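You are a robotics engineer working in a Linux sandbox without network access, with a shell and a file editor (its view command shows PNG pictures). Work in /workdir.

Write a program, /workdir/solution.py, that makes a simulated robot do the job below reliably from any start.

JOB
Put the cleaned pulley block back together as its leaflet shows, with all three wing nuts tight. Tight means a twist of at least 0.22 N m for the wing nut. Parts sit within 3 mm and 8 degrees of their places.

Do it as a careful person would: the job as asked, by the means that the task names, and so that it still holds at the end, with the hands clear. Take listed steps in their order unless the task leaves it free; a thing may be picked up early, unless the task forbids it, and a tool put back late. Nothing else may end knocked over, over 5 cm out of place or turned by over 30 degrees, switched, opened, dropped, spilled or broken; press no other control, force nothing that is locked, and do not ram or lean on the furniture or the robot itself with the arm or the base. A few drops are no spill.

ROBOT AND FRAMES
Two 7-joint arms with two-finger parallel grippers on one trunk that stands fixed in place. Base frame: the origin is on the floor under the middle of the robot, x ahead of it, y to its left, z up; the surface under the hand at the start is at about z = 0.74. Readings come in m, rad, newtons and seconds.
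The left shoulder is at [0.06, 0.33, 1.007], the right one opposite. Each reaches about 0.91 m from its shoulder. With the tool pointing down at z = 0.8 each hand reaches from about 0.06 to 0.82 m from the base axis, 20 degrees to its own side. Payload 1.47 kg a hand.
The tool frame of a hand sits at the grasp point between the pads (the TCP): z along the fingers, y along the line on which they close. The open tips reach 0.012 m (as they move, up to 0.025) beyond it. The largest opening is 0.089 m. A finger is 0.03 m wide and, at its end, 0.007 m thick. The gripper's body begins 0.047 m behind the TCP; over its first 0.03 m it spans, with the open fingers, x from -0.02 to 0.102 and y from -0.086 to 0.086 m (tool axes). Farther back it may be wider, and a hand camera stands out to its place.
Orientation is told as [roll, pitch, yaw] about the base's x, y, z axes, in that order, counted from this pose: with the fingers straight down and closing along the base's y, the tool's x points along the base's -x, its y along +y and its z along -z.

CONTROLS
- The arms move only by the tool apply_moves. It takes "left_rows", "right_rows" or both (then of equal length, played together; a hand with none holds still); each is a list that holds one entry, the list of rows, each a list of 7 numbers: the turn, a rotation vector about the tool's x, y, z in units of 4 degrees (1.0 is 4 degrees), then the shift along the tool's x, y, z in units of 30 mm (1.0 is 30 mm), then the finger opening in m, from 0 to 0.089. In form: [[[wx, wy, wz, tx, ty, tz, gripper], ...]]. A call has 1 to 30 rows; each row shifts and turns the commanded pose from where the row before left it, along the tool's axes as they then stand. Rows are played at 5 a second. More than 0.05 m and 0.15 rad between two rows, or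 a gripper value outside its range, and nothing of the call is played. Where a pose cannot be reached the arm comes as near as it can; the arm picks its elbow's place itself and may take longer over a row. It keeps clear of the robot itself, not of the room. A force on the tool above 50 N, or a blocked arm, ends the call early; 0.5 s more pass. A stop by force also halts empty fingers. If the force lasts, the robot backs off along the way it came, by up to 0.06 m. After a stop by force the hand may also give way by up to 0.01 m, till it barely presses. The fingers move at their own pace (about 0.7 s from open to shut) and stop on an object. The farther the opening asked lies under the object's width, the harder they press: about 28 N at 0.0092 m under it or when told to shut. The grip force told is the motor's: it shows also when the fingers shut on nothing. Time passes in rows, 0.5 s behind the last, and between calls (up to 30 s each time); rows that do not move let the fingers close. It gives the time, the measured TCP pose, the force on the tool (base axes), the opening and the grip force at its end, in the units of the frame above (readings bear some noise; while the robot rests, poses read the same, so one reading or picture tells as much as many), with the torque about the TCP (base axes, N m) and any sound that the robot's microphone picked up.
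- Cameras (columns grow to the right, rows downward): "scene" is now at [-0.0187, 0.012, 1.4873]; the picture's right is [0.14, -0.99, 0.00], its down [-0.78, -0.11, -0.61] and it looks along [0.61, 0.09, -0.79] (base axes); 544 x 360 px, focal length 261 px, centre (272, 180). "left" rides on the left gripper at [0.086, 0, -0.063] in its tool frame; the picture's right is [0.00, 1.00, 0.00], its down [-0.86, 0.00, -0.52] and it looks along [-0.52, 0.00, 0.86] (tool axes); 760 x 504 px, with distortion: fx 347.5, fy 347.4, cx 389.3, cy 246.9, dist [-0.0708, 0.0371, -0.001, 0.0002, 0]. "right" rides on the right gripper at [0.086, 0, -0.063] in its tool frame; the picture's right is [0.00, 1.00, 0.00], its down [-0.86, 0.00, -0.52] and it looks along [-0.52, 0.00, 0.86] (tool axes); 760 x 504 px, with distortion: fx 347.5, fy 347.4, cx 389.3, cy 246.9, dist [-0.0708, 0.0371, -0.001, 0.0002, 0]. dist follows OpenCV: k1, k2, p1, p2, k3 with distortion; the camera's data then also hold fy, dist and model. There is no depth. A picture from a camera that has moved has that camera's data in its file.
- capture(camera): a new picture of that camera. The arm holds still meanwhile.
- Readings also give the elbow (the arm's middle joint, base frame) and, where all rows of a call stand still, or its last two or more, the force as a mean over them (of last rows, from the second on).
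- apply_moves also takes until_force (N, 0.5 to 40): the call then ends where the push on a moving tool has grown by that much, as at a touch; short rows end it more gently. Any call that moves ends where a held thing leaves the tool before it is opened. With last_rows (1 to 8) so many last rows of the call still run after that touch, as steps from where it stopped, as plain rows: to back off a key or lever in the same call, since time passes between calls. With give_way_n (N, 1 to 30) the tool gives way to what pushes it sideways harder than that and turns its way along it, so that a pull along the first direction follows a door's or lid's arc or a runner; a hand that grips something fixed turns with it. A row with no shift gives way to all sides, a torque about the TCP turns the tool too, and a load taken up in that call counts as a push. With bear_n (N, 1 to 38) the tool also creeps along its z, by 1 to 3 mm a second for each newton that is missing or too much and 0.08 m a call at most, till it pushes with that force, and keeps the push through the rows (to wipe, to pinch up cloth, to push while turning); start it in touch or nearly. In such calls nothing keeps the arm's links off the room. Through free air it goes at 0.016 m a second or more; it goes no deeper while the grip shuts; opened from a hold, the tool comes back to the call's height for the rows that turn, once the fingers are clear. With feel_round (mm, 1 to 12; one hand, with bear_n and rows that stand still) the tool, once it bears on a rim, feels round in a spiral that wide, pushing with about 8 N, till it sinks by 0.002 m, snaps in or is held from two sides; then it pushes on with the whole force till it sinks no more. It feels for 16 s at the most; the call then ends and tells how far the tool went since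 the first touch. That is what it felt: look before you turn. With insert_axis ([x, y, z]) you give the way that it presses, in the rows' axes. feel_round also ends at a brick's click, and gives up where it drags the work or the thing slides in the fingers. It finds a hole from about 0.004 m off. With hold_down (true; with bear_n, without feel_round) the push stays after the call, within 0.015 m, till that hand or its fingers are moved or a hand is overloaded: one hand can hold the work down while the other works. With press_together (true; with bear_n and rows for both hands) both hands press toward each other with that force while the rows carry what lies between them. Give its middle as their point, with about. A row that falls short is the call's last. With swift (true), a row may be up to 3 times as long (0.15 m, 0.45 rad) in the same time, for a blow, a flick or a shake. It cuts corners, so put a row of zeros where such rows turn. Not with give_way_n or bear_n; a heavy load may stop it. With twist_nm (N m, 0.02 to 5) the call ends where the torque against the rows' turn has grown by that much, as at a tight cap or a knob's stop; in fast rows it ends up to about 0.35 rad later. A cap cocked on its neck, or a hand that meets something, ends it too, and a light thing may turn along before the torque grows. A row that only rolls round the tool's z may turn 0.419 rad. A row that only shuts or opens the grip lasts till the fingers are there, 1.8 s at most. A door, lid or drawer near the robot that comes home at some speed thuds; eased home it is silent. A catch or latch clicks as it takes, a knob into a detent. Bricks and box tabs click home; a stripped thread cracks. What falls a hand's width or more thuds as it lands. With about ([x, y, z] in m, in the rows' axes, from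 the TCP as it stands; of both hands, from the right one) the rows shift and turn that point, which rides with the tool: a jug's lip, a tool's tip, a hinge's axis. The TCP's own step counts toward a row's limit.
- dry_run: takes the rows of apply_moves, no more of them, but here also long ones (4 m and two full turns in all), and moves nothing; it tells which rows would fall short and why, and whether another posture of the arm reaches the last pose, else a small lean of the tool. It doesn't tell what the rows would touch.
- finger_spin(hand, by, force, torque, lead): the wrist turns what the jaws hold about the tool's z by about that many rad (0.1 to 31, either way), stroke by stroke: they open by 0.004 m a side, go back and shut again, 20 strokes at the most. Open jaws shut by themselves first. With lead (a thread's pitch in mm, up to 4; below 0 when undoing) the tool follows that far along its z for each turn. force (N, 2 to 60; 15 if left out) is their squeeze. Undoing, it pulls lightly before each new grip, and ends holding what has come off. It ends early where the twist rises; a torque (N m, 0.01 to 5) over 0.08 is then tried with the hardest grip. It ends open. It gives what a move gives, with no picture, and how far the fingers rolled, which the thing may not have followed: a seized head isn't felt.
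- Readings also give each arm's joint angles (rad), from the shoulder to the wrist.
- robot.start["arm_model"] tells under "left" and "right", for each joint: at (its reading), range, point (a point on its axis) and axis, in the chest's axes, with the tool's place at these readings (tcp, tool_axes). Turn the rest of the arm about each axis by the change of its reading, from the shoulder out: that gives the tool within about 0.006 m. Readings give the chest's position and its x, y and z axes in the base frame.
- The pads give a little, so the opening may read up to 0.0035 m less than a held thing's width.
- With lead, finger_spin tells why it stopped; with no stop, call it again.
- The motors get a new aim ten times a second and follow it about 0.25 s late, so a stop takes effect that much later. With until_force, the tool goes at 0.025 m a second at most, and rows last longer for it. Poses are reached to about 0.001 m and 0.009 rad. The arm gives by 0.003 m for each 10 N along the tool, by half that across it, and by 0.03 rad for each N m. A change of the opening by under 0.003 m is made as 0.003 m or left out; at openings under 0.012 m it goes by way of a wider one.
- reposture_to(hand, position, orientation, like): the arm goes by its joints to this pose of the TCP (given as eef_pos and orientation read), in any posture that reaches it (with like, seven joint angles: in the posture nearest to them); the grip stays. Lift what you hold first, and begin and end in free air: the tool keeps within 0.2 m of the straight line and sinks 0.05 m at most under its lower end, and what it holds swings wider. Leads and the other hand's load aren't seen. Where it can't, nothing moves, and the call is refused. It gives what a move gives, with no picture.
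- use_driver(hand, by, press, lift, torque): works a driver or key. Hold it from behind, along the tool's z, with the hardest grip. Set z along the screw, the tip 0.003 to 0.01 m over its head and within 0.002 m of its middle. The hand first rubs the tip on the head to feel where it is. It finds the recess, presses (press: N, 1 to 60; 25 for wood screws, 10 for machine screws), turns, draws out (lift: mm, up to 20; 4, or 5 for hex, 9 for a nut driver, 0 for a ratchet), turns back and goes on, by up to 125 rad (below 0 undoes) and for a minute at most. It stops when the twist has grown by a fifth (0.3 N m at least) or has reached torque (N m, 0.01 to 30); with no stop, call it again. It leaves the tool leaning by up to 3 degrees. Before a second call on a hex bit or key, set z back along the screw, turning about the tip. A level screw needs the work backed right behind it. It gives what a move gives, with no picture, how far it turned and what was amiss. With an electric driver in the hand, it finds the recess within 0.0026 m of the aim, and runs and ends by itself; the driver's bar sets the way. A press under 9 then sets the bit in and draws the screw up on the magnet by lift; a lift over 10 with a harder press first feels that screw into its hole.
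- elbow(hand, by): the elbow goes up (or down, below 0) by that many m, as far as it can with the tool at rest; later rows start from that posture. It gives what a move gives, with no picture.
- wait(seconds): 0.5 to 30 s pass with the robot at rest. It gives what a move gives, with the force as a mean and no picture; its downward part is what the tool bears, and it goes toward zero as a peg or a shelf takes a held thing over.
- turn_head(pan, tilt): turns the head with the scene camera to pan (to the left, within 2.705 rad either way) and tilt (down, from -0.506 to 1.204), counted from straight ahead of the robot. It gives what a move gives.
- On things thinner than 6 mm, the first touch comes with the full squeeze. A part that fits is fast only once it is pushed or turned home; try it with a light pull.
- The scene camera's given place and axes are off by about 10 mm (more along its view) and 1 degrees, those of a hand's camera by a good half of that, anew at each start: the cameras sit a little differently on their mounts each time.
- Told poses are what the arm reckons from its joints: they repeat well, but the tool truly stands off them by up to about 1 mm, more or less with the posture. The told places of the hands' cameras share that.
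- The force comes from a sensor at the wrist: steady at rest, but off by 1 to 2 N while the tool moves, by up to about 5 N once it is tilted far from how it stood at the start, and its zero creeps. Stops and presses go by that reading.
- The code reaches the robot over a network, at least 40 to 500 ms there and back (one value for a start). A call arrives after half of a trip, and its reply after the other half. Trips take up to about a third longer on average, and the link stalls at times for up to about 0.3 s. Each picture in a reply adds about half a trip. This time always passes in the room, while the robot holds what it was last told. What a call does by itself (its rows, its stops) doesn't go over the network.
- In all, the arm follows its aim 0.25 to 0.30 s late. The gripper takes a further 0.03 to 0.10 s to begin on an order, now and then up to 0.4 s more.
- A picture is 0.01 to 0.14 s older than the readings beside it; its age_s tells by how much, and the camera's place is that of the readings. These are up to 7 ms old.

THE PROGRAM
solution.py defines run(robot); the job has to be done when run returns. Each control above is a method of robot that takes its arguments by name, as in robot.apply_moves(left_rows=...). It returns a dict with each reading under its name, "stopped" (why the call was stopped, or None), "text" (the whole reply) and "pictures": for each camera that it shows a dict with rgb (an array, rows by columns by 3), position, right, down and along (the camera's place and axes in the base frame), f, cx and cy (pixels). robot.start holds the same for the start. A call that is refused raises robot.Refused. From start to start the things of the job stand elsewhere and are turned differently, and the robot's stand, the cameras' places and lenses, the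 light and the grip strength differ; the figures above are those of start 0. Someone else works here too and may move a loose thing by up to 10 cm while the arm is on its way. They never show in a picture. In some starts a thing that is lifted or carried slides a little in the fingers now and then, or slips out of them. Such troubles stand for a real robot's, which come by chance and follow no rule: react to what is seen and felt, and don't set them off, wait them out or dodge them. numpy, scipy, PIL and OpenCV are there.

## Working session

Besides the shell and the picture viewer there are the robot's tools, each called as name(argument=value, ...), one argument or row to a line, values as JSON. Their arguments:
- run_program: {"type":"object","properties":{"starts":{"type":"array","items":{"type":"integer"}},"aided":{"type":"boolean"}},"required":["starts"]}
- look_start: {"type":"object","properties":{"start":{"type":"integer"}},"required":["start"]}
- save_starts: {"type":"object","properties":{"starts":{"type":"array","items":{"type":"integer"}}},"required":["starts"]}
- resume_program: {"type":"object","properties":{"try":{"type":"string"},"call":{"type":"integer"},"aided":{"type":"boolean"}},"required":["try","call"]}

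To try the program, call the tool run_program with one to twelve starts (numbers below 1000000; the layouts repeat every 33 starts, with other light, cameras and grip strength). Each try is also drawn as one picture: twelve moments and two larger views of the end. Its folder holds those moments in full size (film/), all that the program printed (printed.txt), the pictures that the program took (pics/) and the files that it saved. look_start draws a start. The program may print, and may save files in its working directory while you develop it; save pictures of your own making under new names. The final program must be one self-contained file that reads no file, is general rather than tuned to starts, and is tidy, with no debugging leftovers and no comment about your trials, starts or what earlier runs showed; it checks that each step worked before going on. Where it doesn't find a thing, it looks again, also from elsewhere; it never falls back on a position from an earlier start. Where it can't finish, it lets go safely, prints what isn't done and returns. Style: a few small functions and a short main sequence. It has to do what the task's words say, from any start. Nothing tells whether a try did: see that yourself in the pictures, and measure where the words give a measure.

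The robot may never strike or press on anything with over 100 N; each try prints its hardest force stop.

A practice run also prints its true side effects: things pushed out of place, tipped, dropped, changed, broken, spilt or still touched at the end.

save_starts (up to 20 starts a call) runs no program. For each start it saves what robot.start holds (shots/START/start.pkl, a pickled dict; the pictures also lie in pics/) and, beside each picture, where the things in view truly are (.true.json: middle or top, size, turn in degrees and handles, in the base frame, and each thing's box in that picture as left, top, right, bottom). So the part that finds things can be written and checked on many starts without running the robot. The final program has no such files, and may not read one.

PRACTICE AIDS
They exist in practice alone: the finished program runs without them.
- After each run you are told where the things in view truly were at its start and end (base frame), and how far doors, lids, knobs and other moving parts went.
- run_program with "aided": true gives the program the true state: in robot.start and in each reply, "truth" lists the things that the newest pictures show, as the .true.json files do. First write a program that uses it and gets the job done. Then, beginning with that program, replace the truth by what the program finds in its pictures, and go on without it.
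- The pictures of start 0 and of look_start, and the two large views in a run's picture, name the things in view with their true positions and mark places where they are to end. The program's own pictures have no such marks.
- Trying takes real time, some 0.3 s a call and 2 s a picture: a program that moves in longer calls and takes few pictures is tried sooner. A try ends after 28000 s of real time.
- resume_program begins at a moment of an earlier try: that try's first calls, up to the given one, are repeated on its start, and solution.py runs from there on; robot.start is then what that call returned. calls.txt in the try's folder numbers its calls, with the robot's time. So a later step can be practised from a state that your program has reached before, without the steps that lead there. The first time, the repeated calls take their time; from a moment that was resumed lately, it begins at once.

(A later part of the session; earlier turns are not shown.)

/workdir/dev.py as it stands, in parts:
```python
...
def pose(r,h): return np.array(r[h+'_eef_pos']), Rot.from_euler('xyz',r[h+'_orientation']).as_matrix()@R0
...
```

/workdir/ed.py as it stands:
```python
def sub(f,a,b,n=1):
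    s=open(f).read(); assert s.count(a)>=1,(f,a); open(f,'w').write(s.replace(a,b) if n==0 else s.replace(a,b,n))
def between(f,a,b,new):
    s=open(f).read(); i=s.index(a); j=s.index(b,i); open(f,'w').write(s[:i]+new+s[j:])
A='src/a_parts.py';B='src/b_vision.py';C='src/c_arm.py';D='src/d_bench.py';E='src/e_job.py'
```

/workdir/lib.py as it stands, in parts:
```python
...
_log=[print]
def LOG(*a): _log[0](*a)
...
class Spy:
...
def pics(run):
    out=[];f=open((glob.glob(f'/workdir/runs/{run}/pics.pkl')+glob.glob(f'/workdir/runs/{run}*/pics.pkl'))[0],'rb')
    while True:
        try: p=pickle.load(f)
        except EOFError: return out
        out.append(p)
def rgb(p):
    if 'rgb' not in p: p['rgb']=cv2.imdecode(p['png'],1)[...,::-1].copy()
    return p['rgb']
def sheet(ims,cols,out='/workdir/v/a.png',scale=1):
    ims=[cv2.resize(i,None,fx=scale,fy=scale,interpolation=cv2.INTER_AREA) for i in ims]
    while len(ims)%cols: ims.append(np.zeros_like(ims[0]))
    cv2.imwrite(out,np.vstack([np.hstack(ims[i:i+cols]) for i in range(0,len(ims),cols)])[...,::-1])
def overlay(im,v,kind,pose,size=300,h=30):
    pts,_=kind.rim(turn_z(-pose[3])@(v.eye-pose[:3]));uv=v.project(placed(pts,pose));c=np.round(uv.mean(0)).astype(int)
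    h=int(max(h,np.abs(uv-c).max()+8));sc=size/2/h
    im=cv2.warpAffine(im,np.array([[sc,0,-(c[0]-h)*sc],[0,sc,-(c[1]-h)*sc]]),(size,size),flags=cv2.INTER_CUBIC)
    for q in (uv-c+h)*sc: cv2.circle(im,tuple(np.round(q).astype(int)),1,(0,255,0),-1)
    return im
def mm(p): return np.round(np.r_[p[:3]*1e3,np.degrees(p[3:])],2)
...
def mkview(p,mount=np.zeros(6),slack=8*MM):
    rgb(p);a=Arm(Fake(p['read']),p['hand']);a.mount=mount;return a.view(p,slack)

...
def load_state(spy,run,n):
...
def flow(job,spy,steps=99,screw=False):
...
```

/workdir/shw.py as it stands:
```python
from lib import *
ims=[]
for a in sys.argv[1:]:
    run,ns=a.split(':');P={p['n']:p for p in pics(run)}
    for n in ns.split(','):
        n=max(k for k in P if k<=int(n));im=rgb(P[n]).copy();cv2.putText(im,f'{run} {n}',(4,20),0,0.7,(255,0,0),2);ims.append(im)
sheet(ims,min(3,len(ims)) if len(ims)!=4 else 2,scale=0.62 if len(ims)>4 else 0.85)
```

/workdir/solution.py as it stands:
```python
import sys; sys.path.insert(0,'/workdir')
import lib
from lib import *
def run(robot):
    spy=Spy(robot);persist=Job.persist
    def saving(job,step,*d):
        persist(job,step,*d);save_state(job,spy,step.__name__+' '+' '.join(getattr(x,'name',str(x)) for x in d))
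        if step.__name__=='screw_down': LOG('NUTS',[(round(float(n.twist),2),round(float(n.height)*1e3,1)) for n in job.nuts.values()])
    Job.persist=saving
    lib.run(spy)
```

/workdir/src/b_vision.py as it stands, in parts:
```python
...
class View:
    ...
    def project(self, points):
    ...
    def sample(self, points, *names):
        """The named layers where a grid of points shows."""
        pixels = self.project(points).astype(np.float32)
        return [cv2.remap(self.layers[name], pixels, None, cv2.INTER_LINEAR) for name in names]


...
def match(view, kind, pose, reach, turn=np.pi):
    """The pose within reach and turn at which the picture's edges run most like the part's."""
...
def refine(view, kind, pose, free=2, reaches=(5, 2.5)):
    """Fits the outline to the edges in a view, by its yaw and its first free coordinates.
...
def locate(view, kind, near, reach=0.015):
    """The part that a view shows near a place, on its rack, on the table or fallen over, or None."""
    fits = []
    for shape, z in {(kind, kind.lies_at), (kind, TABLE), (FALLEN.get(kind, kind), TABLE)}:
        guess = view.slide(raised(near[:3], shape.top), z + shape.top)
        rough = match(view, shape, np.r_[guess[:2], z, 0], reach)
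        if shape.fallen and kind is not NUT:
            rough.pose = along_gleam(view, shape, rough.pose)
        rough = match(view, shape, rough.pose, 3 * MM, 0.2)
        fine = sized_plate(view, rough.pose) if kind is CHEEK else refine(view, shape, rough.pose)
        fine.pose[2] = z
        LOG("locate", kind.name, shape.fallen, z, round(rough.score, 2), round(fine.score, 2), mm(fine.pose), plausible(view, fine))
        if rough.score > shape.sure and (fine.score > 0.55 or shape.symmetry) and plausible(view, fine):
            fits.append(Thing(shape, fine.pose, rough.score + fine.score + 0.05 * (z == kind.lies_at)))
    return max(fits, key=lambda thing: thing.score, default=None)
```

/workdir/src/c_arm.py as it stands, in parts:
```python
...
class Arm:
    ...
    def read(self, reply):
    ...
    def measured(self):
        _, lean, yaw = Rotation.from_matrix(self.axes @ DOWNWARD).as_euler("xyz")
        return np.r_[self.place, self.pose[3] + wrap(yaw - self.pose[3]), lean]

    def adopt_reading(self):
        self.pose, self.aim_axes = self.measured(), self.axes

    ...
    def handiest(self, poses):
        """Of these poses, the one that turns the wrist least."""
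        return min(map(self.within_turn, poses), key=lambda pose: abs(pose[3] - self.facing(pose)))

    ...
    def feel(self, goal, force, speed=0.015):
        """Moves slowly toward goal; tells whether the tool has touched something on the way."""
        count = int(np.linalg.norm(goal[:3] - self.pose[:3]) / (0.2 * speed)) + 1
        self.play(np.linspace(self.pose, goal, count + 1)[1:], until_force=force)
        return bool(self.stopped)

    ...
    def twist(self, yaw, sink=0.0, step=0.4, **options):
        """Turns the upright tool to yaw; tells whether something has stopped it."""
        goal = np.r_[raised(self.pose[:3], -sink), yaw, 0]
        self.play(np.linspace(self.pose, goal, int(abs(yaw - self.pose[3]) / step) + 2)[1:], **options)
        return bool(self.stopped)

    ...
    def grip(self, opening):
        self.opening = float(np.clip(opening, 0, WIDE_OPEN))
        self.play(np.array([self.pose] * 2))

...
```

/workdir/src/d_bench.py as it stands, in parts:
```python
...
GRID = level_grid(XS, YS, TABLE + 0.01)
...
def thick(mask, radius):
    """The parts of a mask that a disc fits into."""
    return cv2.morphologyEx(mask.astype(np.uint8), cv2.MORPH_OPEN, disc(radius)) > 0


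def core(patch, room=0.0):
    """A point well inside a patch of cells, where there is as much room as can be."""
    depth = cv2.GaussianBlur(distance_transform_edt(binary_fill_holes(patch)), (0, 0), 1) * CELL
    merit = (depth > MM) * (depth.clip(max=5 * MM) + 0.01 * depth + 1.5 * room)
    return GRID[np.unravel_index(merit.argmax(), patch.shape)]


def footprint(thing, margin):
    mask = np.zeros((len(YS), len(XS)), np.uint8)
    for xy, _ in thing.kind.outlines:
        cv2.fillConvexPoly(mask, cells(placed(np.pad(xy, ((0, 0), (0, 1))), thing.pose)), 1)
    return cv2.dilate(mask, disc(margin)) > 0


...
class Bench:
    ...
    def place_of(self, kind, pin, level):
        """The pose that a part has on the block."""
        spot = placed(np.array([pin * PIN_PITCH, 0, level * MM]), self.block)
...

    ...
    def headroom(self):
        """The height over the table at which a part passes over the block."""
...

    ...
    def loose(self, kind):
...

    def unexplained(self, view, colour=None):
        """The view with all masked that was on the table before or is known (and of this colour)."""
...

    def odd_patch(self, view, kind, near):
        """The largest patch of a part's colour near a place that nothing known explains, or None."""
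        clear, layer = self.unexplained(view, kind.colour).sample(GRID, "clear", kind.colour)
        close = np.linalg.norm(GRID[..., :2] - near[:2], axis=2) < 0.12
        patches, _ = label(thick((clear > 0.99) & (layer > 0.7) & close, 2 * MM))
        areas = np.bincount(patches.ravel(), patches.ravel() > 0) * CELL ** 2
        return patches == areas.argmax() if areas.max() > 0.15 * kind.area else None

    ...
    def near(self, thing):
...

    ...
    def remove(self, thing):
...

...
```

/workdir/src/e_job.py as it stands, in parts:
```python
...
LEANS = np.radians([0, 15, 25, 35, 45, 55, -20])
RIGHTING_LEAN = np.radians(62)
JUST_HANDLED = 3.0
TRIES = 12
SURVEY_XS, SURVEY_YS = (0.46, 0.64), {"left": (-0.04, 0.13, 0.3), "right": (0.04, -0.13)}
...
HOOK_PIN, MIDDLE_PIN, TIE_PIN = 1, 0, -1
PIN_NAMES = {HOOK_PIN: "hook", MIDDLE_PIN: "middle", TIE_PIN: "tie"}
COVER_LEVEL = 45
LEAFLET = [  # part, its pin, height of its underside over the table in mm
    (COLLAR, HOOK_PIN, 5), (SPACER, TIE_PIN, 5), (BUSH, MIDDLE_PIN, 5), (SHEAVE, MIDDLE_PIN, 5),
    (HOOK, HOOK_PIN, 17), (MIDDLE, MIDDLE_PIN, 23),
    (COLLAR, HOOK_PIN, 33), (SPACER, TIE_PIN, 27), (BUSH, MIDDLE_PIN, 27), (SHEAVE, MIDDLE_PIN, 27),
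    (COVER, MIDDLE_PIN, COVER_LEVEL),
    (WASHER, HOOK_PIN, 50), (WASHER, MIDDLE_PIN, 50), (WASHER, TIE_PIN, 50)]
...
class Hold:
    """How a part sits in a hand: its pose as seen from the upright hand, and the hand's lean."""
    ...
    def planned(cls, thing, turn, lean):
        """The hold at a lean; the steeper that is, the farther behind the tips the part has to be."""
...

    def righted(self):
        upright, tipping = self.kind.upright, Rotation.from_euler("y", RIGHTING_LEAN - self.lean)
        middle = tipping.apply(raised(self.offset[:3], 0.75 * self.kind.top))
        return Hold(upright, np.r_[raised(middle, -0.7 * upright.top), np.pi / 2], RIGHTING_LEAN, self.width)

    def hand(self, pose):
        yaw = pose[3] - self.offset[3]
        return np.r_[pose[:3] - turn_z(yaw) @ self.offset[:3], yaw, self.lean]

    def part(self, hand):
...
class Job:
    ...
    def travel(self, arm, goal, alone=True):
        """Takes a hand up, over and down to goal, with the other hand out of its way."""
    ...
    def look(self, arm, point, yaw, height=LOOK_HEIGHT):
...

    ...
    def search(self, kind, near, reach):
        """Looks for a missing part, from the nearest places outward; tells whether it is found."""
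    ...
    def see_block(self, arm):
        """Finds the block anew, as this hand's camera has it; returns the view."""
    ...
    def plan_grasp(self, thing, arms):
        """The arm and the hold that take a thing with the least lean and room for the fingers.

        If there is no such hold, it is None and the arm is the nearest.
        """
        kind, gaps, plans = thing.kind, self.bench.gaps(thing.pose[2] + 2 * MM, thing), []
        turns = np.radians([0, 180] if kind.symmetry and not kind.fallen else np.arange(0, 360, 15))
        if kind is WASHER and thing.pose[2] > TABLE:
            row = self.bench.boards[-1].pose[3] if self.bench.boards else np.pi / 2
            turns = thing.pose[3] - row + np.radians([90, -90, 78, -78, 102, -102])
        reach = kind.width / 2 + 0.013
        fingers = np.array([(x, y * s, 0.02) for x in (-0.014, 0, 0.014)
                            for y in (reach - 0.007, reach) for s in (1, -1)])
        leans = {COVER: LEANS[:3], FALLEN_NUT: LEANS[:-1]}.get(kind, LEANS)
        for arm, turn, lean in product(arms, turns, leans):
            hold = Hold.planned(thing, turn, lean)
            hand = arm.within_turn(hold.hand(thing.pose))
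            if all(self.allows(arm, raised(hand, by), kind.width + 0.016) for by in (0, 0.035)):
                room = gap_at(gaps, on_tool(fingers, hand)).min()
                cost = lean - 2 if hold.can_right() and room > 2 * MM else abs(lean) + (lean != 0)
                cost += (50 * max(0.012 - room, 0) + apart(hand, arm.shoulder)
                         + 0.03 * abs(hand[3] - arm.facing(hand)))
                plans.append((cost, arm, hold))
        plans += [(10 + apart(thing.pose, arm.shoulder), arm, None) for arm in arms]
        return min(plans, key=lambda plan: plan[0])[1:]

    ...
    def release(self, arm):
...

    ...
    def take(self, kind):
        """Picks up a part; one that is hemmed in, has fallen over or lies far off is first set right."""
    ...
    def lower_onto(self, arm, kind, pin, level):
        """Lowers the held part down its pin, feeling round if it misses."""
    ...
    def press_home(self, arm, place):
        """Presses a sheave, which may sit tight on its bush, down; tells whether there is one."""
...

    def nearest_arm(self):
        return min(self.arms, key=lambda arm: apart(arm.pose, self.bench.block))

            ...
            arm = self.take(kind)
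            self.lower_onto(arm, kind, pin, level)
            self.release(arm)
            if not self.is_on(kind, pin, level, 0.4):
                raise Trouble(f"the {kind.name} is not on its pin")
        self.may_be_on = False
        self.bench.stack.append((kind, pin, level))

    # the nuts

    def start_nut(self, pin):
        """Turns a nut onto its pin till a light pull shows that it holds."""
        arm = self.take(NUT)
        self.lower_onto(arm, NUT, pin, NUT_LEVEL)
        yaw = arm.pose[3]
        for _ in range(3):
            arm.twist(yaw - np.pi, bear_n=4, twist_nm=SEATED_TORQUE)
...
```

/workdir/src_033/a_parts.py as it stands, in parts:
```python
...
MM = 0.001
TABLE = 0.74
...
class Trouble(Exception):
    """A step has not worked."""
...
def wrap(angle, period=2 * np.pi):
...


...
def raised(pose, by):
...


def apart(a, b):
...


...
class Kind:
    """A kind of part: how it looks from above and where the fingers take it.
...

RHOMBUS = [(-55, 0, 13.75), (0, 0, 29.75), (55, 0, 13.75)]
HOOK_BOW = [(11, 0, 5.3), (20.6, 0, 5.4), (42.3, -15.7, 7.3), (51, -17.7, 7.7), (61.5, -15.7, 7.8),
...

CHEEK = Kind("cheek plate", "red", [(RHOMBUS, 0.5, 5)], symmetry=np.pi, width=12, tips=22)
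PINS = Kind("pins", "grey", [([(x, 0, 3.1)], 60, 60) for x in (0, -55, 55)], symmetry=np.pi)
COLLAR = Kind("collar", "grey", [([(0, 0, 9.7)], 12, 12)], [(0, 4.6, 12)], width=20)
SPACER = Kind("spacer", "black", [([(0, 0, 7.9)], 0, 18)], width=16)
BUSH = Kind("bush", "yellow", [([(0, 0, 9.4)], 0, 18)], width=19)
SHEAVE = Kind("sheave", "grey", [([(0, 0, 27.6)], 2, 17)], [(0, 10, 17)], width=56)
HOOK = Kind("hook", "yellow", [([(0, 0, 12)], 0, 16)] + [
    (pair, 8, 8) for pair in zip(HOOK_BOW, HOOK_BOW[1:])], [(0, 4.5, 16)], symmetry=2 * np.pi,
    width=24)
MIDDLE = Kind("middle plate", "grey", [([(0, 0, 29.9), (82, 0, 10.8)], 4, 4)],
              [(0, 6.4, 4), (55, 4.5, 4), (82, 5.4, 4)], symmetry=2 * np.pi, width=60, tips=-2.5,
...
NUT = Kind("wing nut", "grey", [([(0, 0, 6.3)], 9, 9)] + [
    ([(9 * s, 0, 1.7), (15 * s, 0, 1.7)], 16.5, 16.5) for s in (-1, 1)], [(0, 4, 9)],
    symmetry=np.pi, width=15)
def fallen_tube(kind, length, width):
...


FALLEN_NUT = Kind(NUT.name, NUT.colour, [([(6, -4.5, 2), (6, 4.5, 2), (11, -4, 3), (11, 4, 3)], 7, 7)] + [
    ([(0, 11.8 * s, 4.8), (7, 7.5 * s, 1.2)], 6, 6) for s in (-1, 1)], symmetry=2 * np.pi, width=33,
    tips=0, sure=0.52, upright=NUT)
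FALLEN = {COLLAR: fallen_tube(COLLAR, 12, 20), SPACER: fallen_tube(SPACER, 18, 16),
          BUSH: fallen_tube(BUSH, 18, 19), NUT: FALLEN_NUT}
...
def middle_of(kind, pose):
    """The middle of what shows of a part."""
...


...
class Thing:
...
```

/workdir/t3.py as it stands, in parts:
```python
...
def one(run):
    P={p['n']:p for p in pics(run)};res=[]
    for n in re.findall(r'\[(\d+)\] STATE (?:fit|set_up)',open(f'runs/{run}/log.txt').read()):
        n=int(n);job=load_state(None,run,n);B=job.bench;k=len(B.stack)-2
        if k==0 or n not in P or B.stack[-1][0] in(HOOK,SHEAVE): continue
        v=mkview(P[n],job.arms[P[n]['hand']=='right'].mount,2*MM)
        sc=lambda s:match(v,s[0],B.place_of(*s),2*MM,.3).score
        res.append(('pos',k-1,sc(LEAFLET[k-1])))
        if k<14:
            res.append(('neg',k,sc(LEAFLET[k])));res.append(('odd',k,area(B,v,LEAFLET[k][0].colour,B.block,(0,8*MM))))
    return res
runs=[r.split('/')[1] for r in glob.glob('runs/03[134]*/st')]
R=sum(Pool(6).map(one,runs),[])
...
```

```bash
cd /workdir && cat > t4.py <<'E'
from lib import *
import lib,re
lib._log[0]=lambda *a:None
ims=[]
for run in [r.split('/')[1] for r in sorted(glob.glob('runs/03[134]*/st'))]:
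    P={p['n']:p for p in pics(run)}
    for n in re.findall(r'\[(\d+)\] STATE (?:fit|set_up)',open(f'runs/{run}/log.txt').read()):
        n=int(n);job=load_state(None,run,n);B=job.bench;k=len(B.stack)-2
        if k not in(1,2,6,7,8,11) or n not in P: continue
        v=mkview(P[n],job.arms[P[n]['hand']=='right'].mount,2*MM);colour=LEAFLET[k][0].colour
        clear,layer,grey=B.unexplained(v,colour).sample(GRID,'clear',colour,'grey')
        m=(clear>0.99)&(layer>0.7)&(np.linalg.norm(GRID[...,:2]-B.block[:2],axis=2)<0.12)
        p,_=label(thick(~thick(~m,8*MM),2*MM));a=np.bincount(p.ravel(),p.ravel()>0)*4
        if a.max()>(130 if colour=='black' else 50):
            pts=GRID[p==a.argmax()];uv=v.project(pts);c=uv.mean(0).astype(int);im=rgb(P[n])
            im=cv2.warpAffine(im,np.array([[2.,0,100-2*c[0]],[0,2,100-2*c[1]]]),(200,200))
            for q in (uv-c)*2+100: im[int(q[1])%200,int(q[0])%200]=(0,255,0)
            cv2.putText(im,f'{run[-3:]} {colour} {a.max():.0f} g{np.mean(grey[p==a.argmax()]):.2f}',(2,12),0,.42,(0,0,255),1);ims.append(im)
print(len(ims));sheet(ims[:35],7)
E
python t4.py
```

```text
25
```

View /workdir/v/a.png

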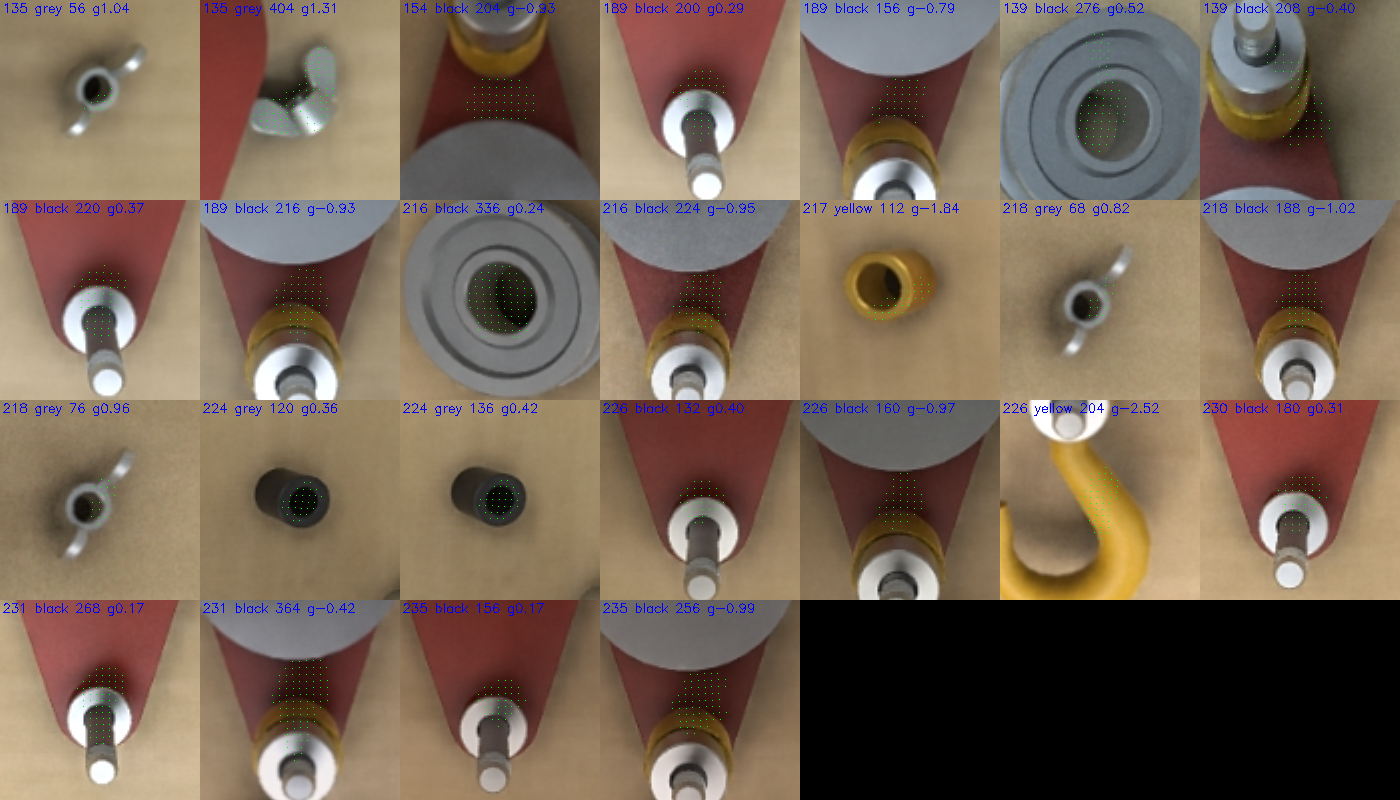

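```bash
cd /workdir && python shw.py 034_start226:179,192,194,217,228 034_start225:172
```

```text
(no output)
```

View /workdir/v/a.png

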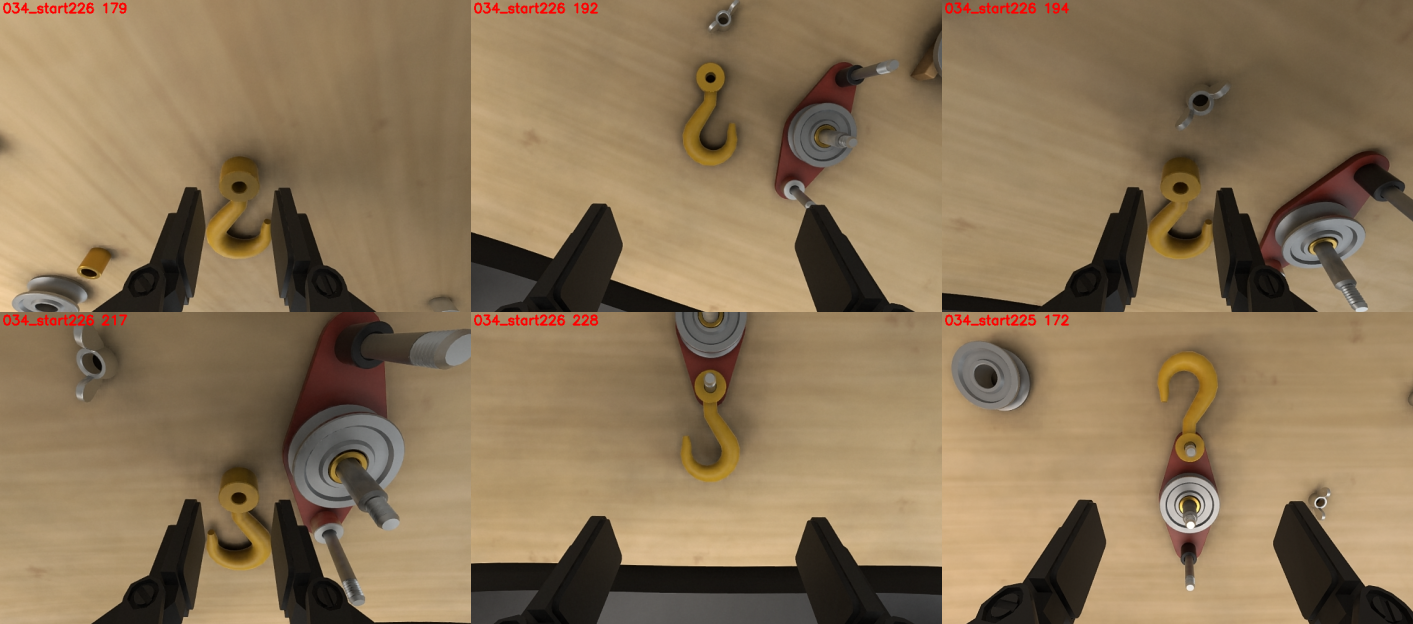

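```bash
cd /workdir && cp -r src src_034 && python - <<'E'
from ed import *
between(A,'HOOK = Kind("hook"','MIDDLE = Kind(','''HOOK = Kind("hook", "yellow", hook_solids(1), [(0, 4.5, 16)], symmetry=2 * np.pi, width=24)
''')
between(A,'RHOMBUS = ','CHEEK = Kind','''def hook_solids(side):
    bow = [(x, side * y, radius) for x, y, radius in (
        (11, 0, 5.3), (20.6, 0, 5.4), (42.3, -15.7, 7.3), (51, -17.7, 7.7), (61.5, -15.7, 7.8),
        (68.1, -9.3, 8), (70.5, 0, 8), (68.6, 9, 7), (63.1, 16.5, 5.8), (54.8, 19.7, 4.8),
        (46.5, 19.7, 4.2), (41, 19.8, 2.5))]
    return [([(0, 0, 12)], 0, 16)] + [(pair, 8, 8) for pair in zip(bow, bow[1:])]


RHOMBUS = [(-55, 0, 13.75), (0, 0, 29.75), (55, 0, 13.75)]
''')
between(A,'FALLEN = {','KINDS = ','''FLIPPED_HOOK = Kind(HOOK.name, HOOK.colour, hook_solids(-1), [(0, 4.5, 16)], symmetry=2 * np.pi,
                    width=24, upright=HOOK)
FALLEN = {COLLAR: fallen_tube(COLLAR, 12, 20), SPACER: fallen_tube(SPACER, 18, 16),
          BUSH: fallen_tube(BUSH, 18, 19), NUT: FALLEN_NUT, HOOK: FLIPPED_HOOK}
''')
sub(B,'if shape.fallen and kind is not NUT:','if shape.fallen and not kind.symmetry:')
between(D,'''        clear, layer = self.unexplained(view, kind.colour)''','''        areas = np.bincount''','''        view = self.unexplained(view, kind.colour)
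        clear, layer, grey = view.sample(GRID, "clear", kind.colour, "grey")
        shows = (clear > 0.99) & (layer > 0.7) & (np.linalg.norm(GRID[..., :2] - near[:2], axis=2) < 0.12)
        if kind is SPACER:  # shadows and bores are dark as well
            shows &= (grey > 0.15) & ~np.any([footprint(thing, 0) for thing in self.things], axis=0)
        patches, _ = label(thick(~thick(~shows, 8 * MM), 2 * MM))
''')
between(E,'''    def righted(self):''','''    def hand(self, pose):''','''    def righted(self):
        """The hold that stands a fallen part up, or has the hook hang just past the vertical."""
        upright = self.kind.upright
        lean, depth = (FLIPPING_LEAN, 0.077) if upright is HOOK else (RIGHTING_LEAN, 0.7 * upright.top)
        tipping = Rotation.from_euler("y", lean - self.lean)
        middle = tipping.apply(raised(self.offset[:3], 0.75 * self.kind.top))
        return Hold(upright, np.r_[raised(middle, -depth), np.pi / 2], lean, self.width)

''')
sub(E,'''RIGHTING_LEAN = np.radians(62)
''','''RIGHTING_LEAN = np.radians(62)
FLIPPING_LEAN = np.radians(82)
''')
sub(E,'''        turns = np.radians([0, 180] if kind.symmetry and not kind.fallen else np.arange(0, 360, 15))''',
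'''        turns = np.radians([0, 180] if kind.upright is HOOK or kind.symmetry and not kind.fallen
                           else np.arange(0, 360, 15))''')
between(E,'''    def nearest_arm(self):''','''    # the nuts''','''    def gauge(self, arm, kind, place):
        """Shuts the jaws where a part should be on its pin; tells whether it is there."""
        hold, arm.opening = Hold.planned(Thing(kind, place), 0, 0), kind.width + 0.008
        hand = arm.handiest([hold.hand(place + [0, 0, 6 * MM, turn]) for turn in (0, np.pi)])
        self.travel(arm, raised(hand, TABLE + self.bench.headroom() - place[2] - 0.01))
        arm.feel(hand, 5, 0.024)
        arm.grip(0)
        width, self.sighted_by = arm.width, None
        LOG("gauge", width, mm(arm.measured() - hand))
        self.release(arm)
        return abs(width - kind.width) < 3 * MM

    def nearest_arm(self):
        return min(self.arms, key=lambda arm: apart(arm.pose, self.bench.block))

    def is_on(self, kind, pin, level):
        arm = self.nearest_arm()
        view = self.see_block(arm)
        place = self.bench.place_of(kind, pin, level)
        if kind is SHEAVE:
            return self.press_home(arm, place)
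        if kind is SPACER:
            return self.gauge(arm, kind, place)
        if kind is HOOK:
            view = self.look(arm, middle_of(kind, place), arm.pose[3])
        shown = match(view, kind, place, 2 * MM, 0.3)
        LOG("on", kind.name, round(shown.score, 2), mm(shown.pose - place))
        return shown.score > (0.6 if kind is BUSH else 0.4)

    def fit(self, kind, pin, level):
        """Puts a part on its pin, unless an earlier attempt has left it there after all."""
        if not (self.may_be_on and self.is_on(kind, pin, level)):
            self.may_be_on = False
            arm = self.take(kind)
            self.lower_onto(arm, kind, pin, level)
            self.release(arm)
            if not self.is_on(kind, pin, level):
                raise Trouble(f"the {kind.name} is not on its pin")
        self.may_be_on = False
        self.bench.stack.append((kind, pin, level))

''')
E
cat > t3.py <<'E'
from lib import *
import lib,re
lib._log[0]=lambda *a:None
R={}
for run in [r.split('/')[1] for r in sorted(glob.glob('runs/03[134]*/st'))]:
    P={p['n']:p for p in pics(run)}
    for n in re.findall(r'\[(\d+)\] STATE (?:fit|set_up)',open(f'runs/{run}/log.txt').read()):
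        n=int(n);job=load_state(None,run,n);B=job.bench;k=len(B.stack)-2
        if k not in(1,2,6,7,8,11) or n not in P: continue
        v=mkview(P[n],job.arms[P[n]['hand']=='right'].mount,2*MM)
        p=B.odd_patch(v,LEAFLET[k][0],B.block);R.setdefault(k,[]).append(0 if p is None else int(p.sum()*4))
for k in R: print(k,LEAFLET[k][0].name,len(R[k]),[a for a in R[k] if a])
job=load_state(None,'034_start230',103);B=job.bench
P={p['n']:p for p in pics('034_start230')}
B.remove([t for t in B.loose(BUSH) if t.pose[1]<0.1][0])
for n in (117,121,138,140):
    p=B.odd_patch(mkview(P[n],job.arms[P[n]['hand']=='right'].mount,2*MM),BUSH,B.block);print(n,p.sum()*4,mm(core(p)),mm(B.block))
P={p['n']:p for p in pics('034_start226')};lib._log[0]=print
job=load_state(None,'034_start226',228)
for n in sorted(P):
  if n in(177,192,215,213,212):
    v=mkview(P[n],job.arms[P[n]['hand']=='right'].mount,2*MM);print(n);locate(v,HOOK,np.r_[v.eye[:2],TABLE],0.08)
E
python t3.py
```

```text
1 spacer 28 [52, 32, 72, 84, 40, 84]
2 bush 28 [112]
6 collar 26 [56, 68, 120, 136]
7 spacer 25 [48, 64, 48, 52, 48, 48, 60]
8 bush 25 [204]
11 washer 24 [404, 76]
117 292 [416.  -6. 750.] [406.65 -21.79 740.   179.85]
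121 276 [418.  -6. 750.] [406.65 -21.79 740.   179.85]
138 264 [416.  -4. 750.] [406.65 -21.79 740.   179.85]
140 276 [418.  -6. 750.] [406.65 -21.79 740.   179.85]
177
locate hook True 0.74 0.73 0.55 [ 613.97  488.14  740.   -117.04] True
locate hook False 0.74 0.98 0.74 [ 613.92  488.15  740.   -116.45] True
192
locate hook True 0.74 0.76 0.51 [ 436.72   88.71  740.   -158.74] True
locate hook False 0.74 0.98 0.75 [ 436.66   88.76  740.   -158.11] True
213
locate hook True 0.74 0.98 0.76 [408.67  36.06 740.   174.59] True
locate hook False 0.74 0.76 0.54 [408.7  36.1 740.  175.2] True
215
locate hook True 0.74 0.98 0.73 [408.74  35.96 740.   174.77] True
locate hook False 0.74 0.77 0.55 [408.77  35.97 740.   175.38] True
```

```bash
cd /workdir && python - <<'E'
from ed import *
between(A,'''        (11, 0, 5.3), (20.6''','''    return [([(0, 0, 12)]''','''        (11, 0, 5.3), (20.6, -0.5, 5.4), (41.9, -16.8, 7.3), (50.6, -19, 7.7), (61.1, -17.2, 7.8),
        (67.9, -11, 8), (70.5, -1.8, 8), (68.8, 7.3, 7), (63.5, 14.9, 5.8), (55.3, 18.3, 4.8),
        (47, 18.5, 4.2), (41.5, 18.8, 2.5))]
''')
E
cat > t3.py <<'E'
from lib import *
import lib,re
lib._log[0]=lambda *a:None
T={139:-77,178:5,189:10,215:104,216:171,217:87,218:75,221:174,223:70,224:-178,225:82,226:65,228:8,231:93,232:86,233:102,235:-78}
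out=[];ims=[]
for run in [r.split('/')[1] for r in sorted(glob.glob('runs/03[34]*/st'))]:
    txt=open(f'runs/{run}/log.txt').read();m=re.search(r'\[(\d+)\] locate hook False \S+ \S+ \S+ \[([^\]]*)\]',txt);s=int(run[9:])
    if not m or s not in T: continue
    n=int(m.group(1));pose=np.array(m.group(2).split(),float)*[MM,MM,MM,np.pi/180]
    P={p['n']:p for p in pics(run)};job=load_state(None,run,int(re.search(r'\[(\d+)\] STATE fit',txt).group(1)))
    v=mkview(P[n],job.arms[P[n]['hand']=='right'].mount,2*MM);t=locate(v,HOOK,pose)
    if t: out.append((np.degrees(wrap(pose[3]-np.radians(T[s]+180))),np.degrees(wrap(t.pose[3]-np.radians(T[s]+180))),t.score));ims.append(overlay(rgb(P[n]),v,HOOK,t.pose,420))
print(np.array(out).T);sheet(ims[:3],3)
E
python t3.py
```

```text
[[-0.51 -1.42 -1.46 -1.02 -1.43 -1.79 -1.07 -1.69 -0.86 -1.05 -0.9  -1.38 -1.44 -0.85 -1.33 -1.78 -1.91 -1.55]
 [ 0.99 -0.02 -0.03  0.39  0.11 -0.29  0.3  -0.27  0.63  0.45  0.63  0.12  0.09  0.55 -0.03 -0.33 -0.53 -0.09]
 [ 1.74  1.79  1.7   1.77  1.68  1.78  1.75  1.78  1.77  1.73  1.75  1.77  1.75  1.78  1.67  1.7   1.78  1.73]]
```

View /workdir/v/a.png

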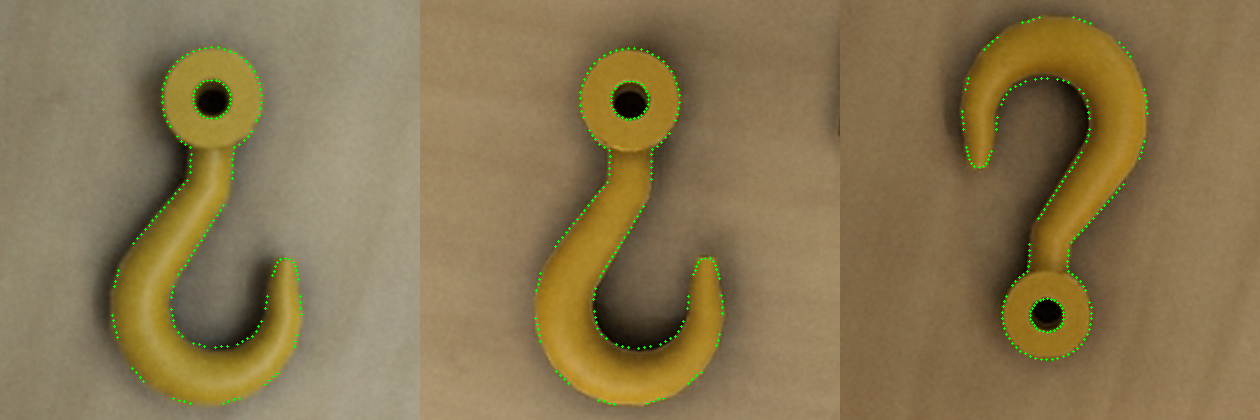

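```bash
cd /workdir && python - <<'E'
from ed import *
between(E,'''    def gauge(self''','''    def nearest_arm''','''    def gauge(self, arm, kind, place, turn=0.0):
        """Shuts the jaws where a part should be on its pin and turns it; tells whether it is there."""
        hold, arm.opening = Hold.planned(Thing(kind, place), 0, 0), kind.width + 0.008
        hand = arm.handiest([hold.hand(place + [0, 0, 6 * MM, half]) for half in (0, np.pi)])
        self.travel(arm, raised(hand, TABLE + self.bench.headroom() - place[2] - 0.01))
        arm.feel(hand, 5, 0.024)
        arm.grip(0)
        there, self.sighted_by = abs(arm.width - kind.width) < 3 * MM, None
        LOG("gauge", arm.width, mm(arm.measured() - hand), np.degrees(turn))
        if there and turn:
            arm.twist(arm.pose[3] + turn, step=0.05)
        self.release(arm)
        return there

    def straighten_hook(self, arm):
        """Turns the hook on its pin till it points straight out; tells whether it is there."""
        for _ in range(4):
            place = self.bench.place_of(HOOK, HOOK_PIN, HOOK_LEVEL)
            view = self.look(arm, middle_of(HOOK, place), arm.pose[3])
            shown = match(view, HOOK, place, 2 * MM, 2)
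            askew = refine(view, HOOK, shown.pose).pose[3] - place[3]
            LOG("on hook", round(shown.score, 2), np.degrees(askew))
            if shown.score < 0.6 or abs(askew) < np.radians(2):
                return shown.score >= 0.6
            self.gauge(arm, HOOK, place + [0, 0, 0, askew], -askew)
            self.see_block(arm)
        raise Trouble("the hook does not point straight out")

''')
sub(E,'''            view = self.look(arm, middle_of(kind, place), arm.pose[3])
        shown = match(view, kind''','''            return self.straighten_hook(arm)
        shown = match(view, kind''')
sub(E,'COVER_LEVEL = 45\n','HOOK_LEVEL, COVER_LEVEL = 17, 45\n')
sub(E,'(HOOK, HOOK_PIN, 17)','(HOOK, HOOK_PIN, HOOK_LEVEL)')
E
./rng 034_start226 196 200; grep STATE runs/034_start226/log.txt | head -8; grep -n -e '^ *1[01][0-9]\b' runs/034_start230/calls.txt | sed -n 8,16p | cut -c1-100; grep -e '^ *19[6-9]\b' -e '^ *20[0-2]\b' runs/034_start226/calls.txt | cut -c1-100
```

```text
[196]  l 2  [0.436, 0.0879, 0.7664] [0.0, -0.2, -158.2] F [0.6, 0.2, -0.1] w 0.024 27.9 q [0.67, 0.3, -0.1, 2.33, 0.06, 0.52, 0.91] t 471.3 
[196] gripped 0.024 [ 0.37 -0.4  -0.34 -0.08 -0.23]
[197]  l 15  [0.3731, -0.0212, 0.8383] [0.0, 0.2, -180.0] F [0.4, 0.0, -0.1] w 0.0 22.8 q [0.8, 0.18, 0.04, 2.22, -0.02, 0.74, 0.86] t 474.6 STOP14 the held thing left the tool; the commanded 
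[197] TROUBLE the left arm has not got where it was sent
[198]  l 2  [0.3732, -0.0214, 0.8384] [0.0, 0.2, -180.0] F [0.6, -0.1, 0.0] w 0.0081 0.0 q [0.81, 0.19, 0.04, 2.22, -0.02, 0.74, 0.86] t 476.1 
[199]  l 5  [0.3733, -0.0211, 0.8601] [0.0, 0.2, -180.0] F [0.5, -0.2, -0.3] w 0.0081 0.1 q [0.8, 0.14, 0.04, 2.2, -0.01, 0.8, 0.85] t 478.0 
[200]  l 10  [0.3678, -0.0218, 0.8612] [-0.2, 20.0, -180.0] F [0.7, 0.9, 0.3] w 0.0875 0.1 q [0.9, 0.04, 0.03, 2.39, -0.54, 0.56, 1.37] t 480.9 

[23] STATE survey  t 55.3
[76] STATE set_up_block  t 185.4
[93] STATE fit collar 1 5 t 229.2
[140] STATE fit spacer -1 5 t 345.7
[154] STATE fit bush 0 5 t 378.1
[173] STATE fit sheave 0 5 t 423.2
[228] STATE fit hook 1 17 t 545.0
[245] STATE fit middle plate 0 23 t 591.7
107:107 239.6 s capture
108:108 241.8 s apply_moves
109:109 242.9 s apply_moves
110:110 245.5 s apply_moves
111:111 246.8 s apply_moves
112:112 248.5 s apply_moves
113:113 250.6 s apply_moves
114:114 252.1 s apply_moves
115:115 254.4 s reposture_to
196 471.3 s apply_moves
197 474.6 s apply_moves
198 476.1 s apply_moves
199 478.0 s apply_moves
200 480.9 s apply_moves
201 481.2 s capture
202 484.0 s apply_moves
```

```bash
cd /workdir && cat > dev_res.py <<'E'
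import sys; sys.path.insert(0,'/workdir')
import lib
from lib import *
def run(robot):
    spy=Spy(robot);t=robot.start['time_s']
    run_,n,kind,was=('034_start230',103,BUSH,(.455,.044)) if t<300 else ('034_start226',173,HOOK,(.6,.46))
    job=load_state(spy,run_,n);B=job.bench
    for a in job.arms: a.read(robot.start);a.adopt_reading()
    B.remove(min(B.loose(kind),key=lambda x:apart(x.pose,was)))
    B.things.append(Thing(kind,np.r_[job.arms[0].place[:2],TABLE,0],JUST_HANDLED));job.may_be_on=True
    flow(job,spy,2)
E
cp dev_res.py solution.py
```

```text
(no output)
```

resume_program(
  try="034_start230",
  call=112,
)

```text
start 230: the program ran to its end; ended at 523 s after 112 calls; force stops 0; side effects: none; picture: runs/035_start230/film.png
truly, at the start (base frame, m): red pinned cheek plate middle [0.422, -0.127, 0.77], turned -91.0 degrees; grooved sheave middle [0.389, 0.094, 0.748], turned -84.0 degrees; brass bush middle [0.626, 0.24, 0.749], turned 85.0 degrees; tall black spacer middle [0.684, 0.23, 0.749], turned -143.0 degrees; short silver collar middle [0.503, -0.181, 0.746], turned -13.0 degrees; grooved sheave middle [0.555, 0.072, 0.748], turned -68.0 degrees; brass bush middle [0.455, 0.044, 0.749], turned 60.0 degrees; tall black spacer middle [0.409, 0.389, 0.749], turned -165.0 degrees; short silver collar middle [0.622, -0.122, 0.746], turned 96.0 degrees; yellow hook middle [0.609, 0.325, 0.748], turned -76.0 degrees; grey middle plate middle [0.594, -0.231, 0.756], turned -117.0 degrees; red cover plate middle [0.68, -0.26, 0.756], turned -117.0 degrees; wide washer middle [0.669, 0.112, 0.756], turned -100.0 degrees; wide washer middle [0.659, 0.057, 0.756], turned -100.0 degrees; wide washer middle [0.649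, 0.003, 0.756], turned -100.0 degrees; wing nut middle [0.53, 0.143, 0.749], turned 90.0 degrees
truly, at the end (base frame, m): red pinned cheek plate middle [0.407, -0.021, 0.77], turned 180.0 degrees; grooved sheave middle [0.389, 0.094, 0.748], turned -84.0 degrees; short silver collar middle [0.503, -0.181, 0.746], turned -13.0 degrees; grooved sheave middle [0.408, -0.021, 0.753], turned -39.0 degrees; brass bush middle [0.408, -0.021, 0.754], turned -63.0 degrees; tall black spacer middle [0.462, -0.021, 0.754], turned -180.0 degrees; short silver collar middle [0.353, -0.021, 0.751], turned 79.0 degrees; yellow hook middle [0.609, 0.325, 0.748], turned -76.0 degrees; grey middle plate middle [0.594, -0.231, 0.756], turned -117.0 degrees; red cover plate middle [0.68, -0.26, 0.756], turned -117.0 degrees; rusty size seventeen socket middle [0.515, -0.42, 0.754], turned -90.0 degrees; rusty size twenty-four socket middle [0.515, -0.485, 0.758], turned -90.0 degrees; rusty size fourteen socket middle [0.515, -0.55, 0.753], turned -90.0 degrees; rusty size nineteen socket middle [0.58, -0.42, 0.755], turned -90.0 degrees; rusty size twelve socket middle [0.58, -0.485, 0.752], turned -90.0 degrees; rusty size twenty-two socket middle [0.58, -0.55, 0.756], turned -90.0 degrees
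done 6
```

resume_program(
  try="034_start226",
  call=199,
)

```text
start 226: the program ran to its end; ended at 774 s after 116 calls; force stops 0; side effects: none; picture: runs/036_start226/film.png
truly, at the start (base frame, m): red pinned cheek plate middle [0.607, 0.255, 0.77], turned -100.0 degrees; grooved sheave middle [0.374, 0.433, 0.748], turned -54.0 degrees; brass bush middle [0.48, 0.326, 0.749], turned -97.0 degrees; tall black spacer middle [0.479, 0.577, 0.749], turned 13.0 degrees; grooved sheave middle [0.418, 0.195, 0.748], turned 50.0 degrees; brass bush middle [0.46, 0.46, 0.749], turned 34.0 degrees; tall black spacer middle [0.473, 0.052, 0.749], turned 13.0 degrees; short silver collar middle [0.536, 0.188, 0.746], turned -6.0 degrees; yellow hook middle [0.598, 0.458, 0.748], turned 65.0 degrees; grey middle plate middle [0.539, -0.135, 0.756], turned -95.0 degrees; red cover plate middle [0.63, -0.129, 0.756], turned -95.0 degrees; wide washer middle [0.589, 0.127, 0.756], turned -86.0 degrees; wide washer middle [0.593, 0.072, 0.756], turned -86.0 degrees; wide washer middle [0.596, 0.017, 0.756], turned -86.0 degrees; wing nut middle [0.643, 0.045, 0.749], turned -69.0 degrees; wing nut middle [0.49, 0.226, 0.749], turned 81.0 degrees
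truly, at the end (base frame, m): red pinned cheek plate middle [0.428, -0.022, 0.77], turned 180.0 degrees; grooved sheave middle [0.374, 0.433, 0.748], turned -54.0 degrees; short silver collar middle [0.374, -0.022, 0.751], turned 10.0 degrees; yellow hook middle [0.34, -0.02, 0.764], turned -1.0 degrees; grey middle plate middle [0.46, -0.022, 0.765], turned 0.0 degrees; red cover plate middle [0.63, -0.129, 0.756], turned -95.0 degrees; rusty size fourteen socket middle [0.515, -0.4, 0.753], turned -90.0 degrees; rusty size twenty-four socket middle [0.515, -0.335, 0.758], turned -90.0 degrees; rusty size twenty-two socket middle [0.58, -0.4, 0.756], turned -90.0 degrees; white rack base middle [0.57, -0.55, 0.792], turned -90.0 degrees; rusty size twelve socket middle [0.58, -0.335, 0.752], turned -90.0 degrees; rusty size seventeen socket middle [0.515, -0.27, 0.754], turned -90.0 degrees; long grey tube middle [0.66, -0.42, 0.762], turned -90.0 degrees; rusty size nineteen socket middle [0.58, -0.27, 0.755], turned -90.0 degrees; short black collar middle [0.66, -0.355, 0.747], turned -90.0 degrees; orange lifting handle middle [0.69, -0.5, 0.757], turned -90.0 degrees
done 8
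```

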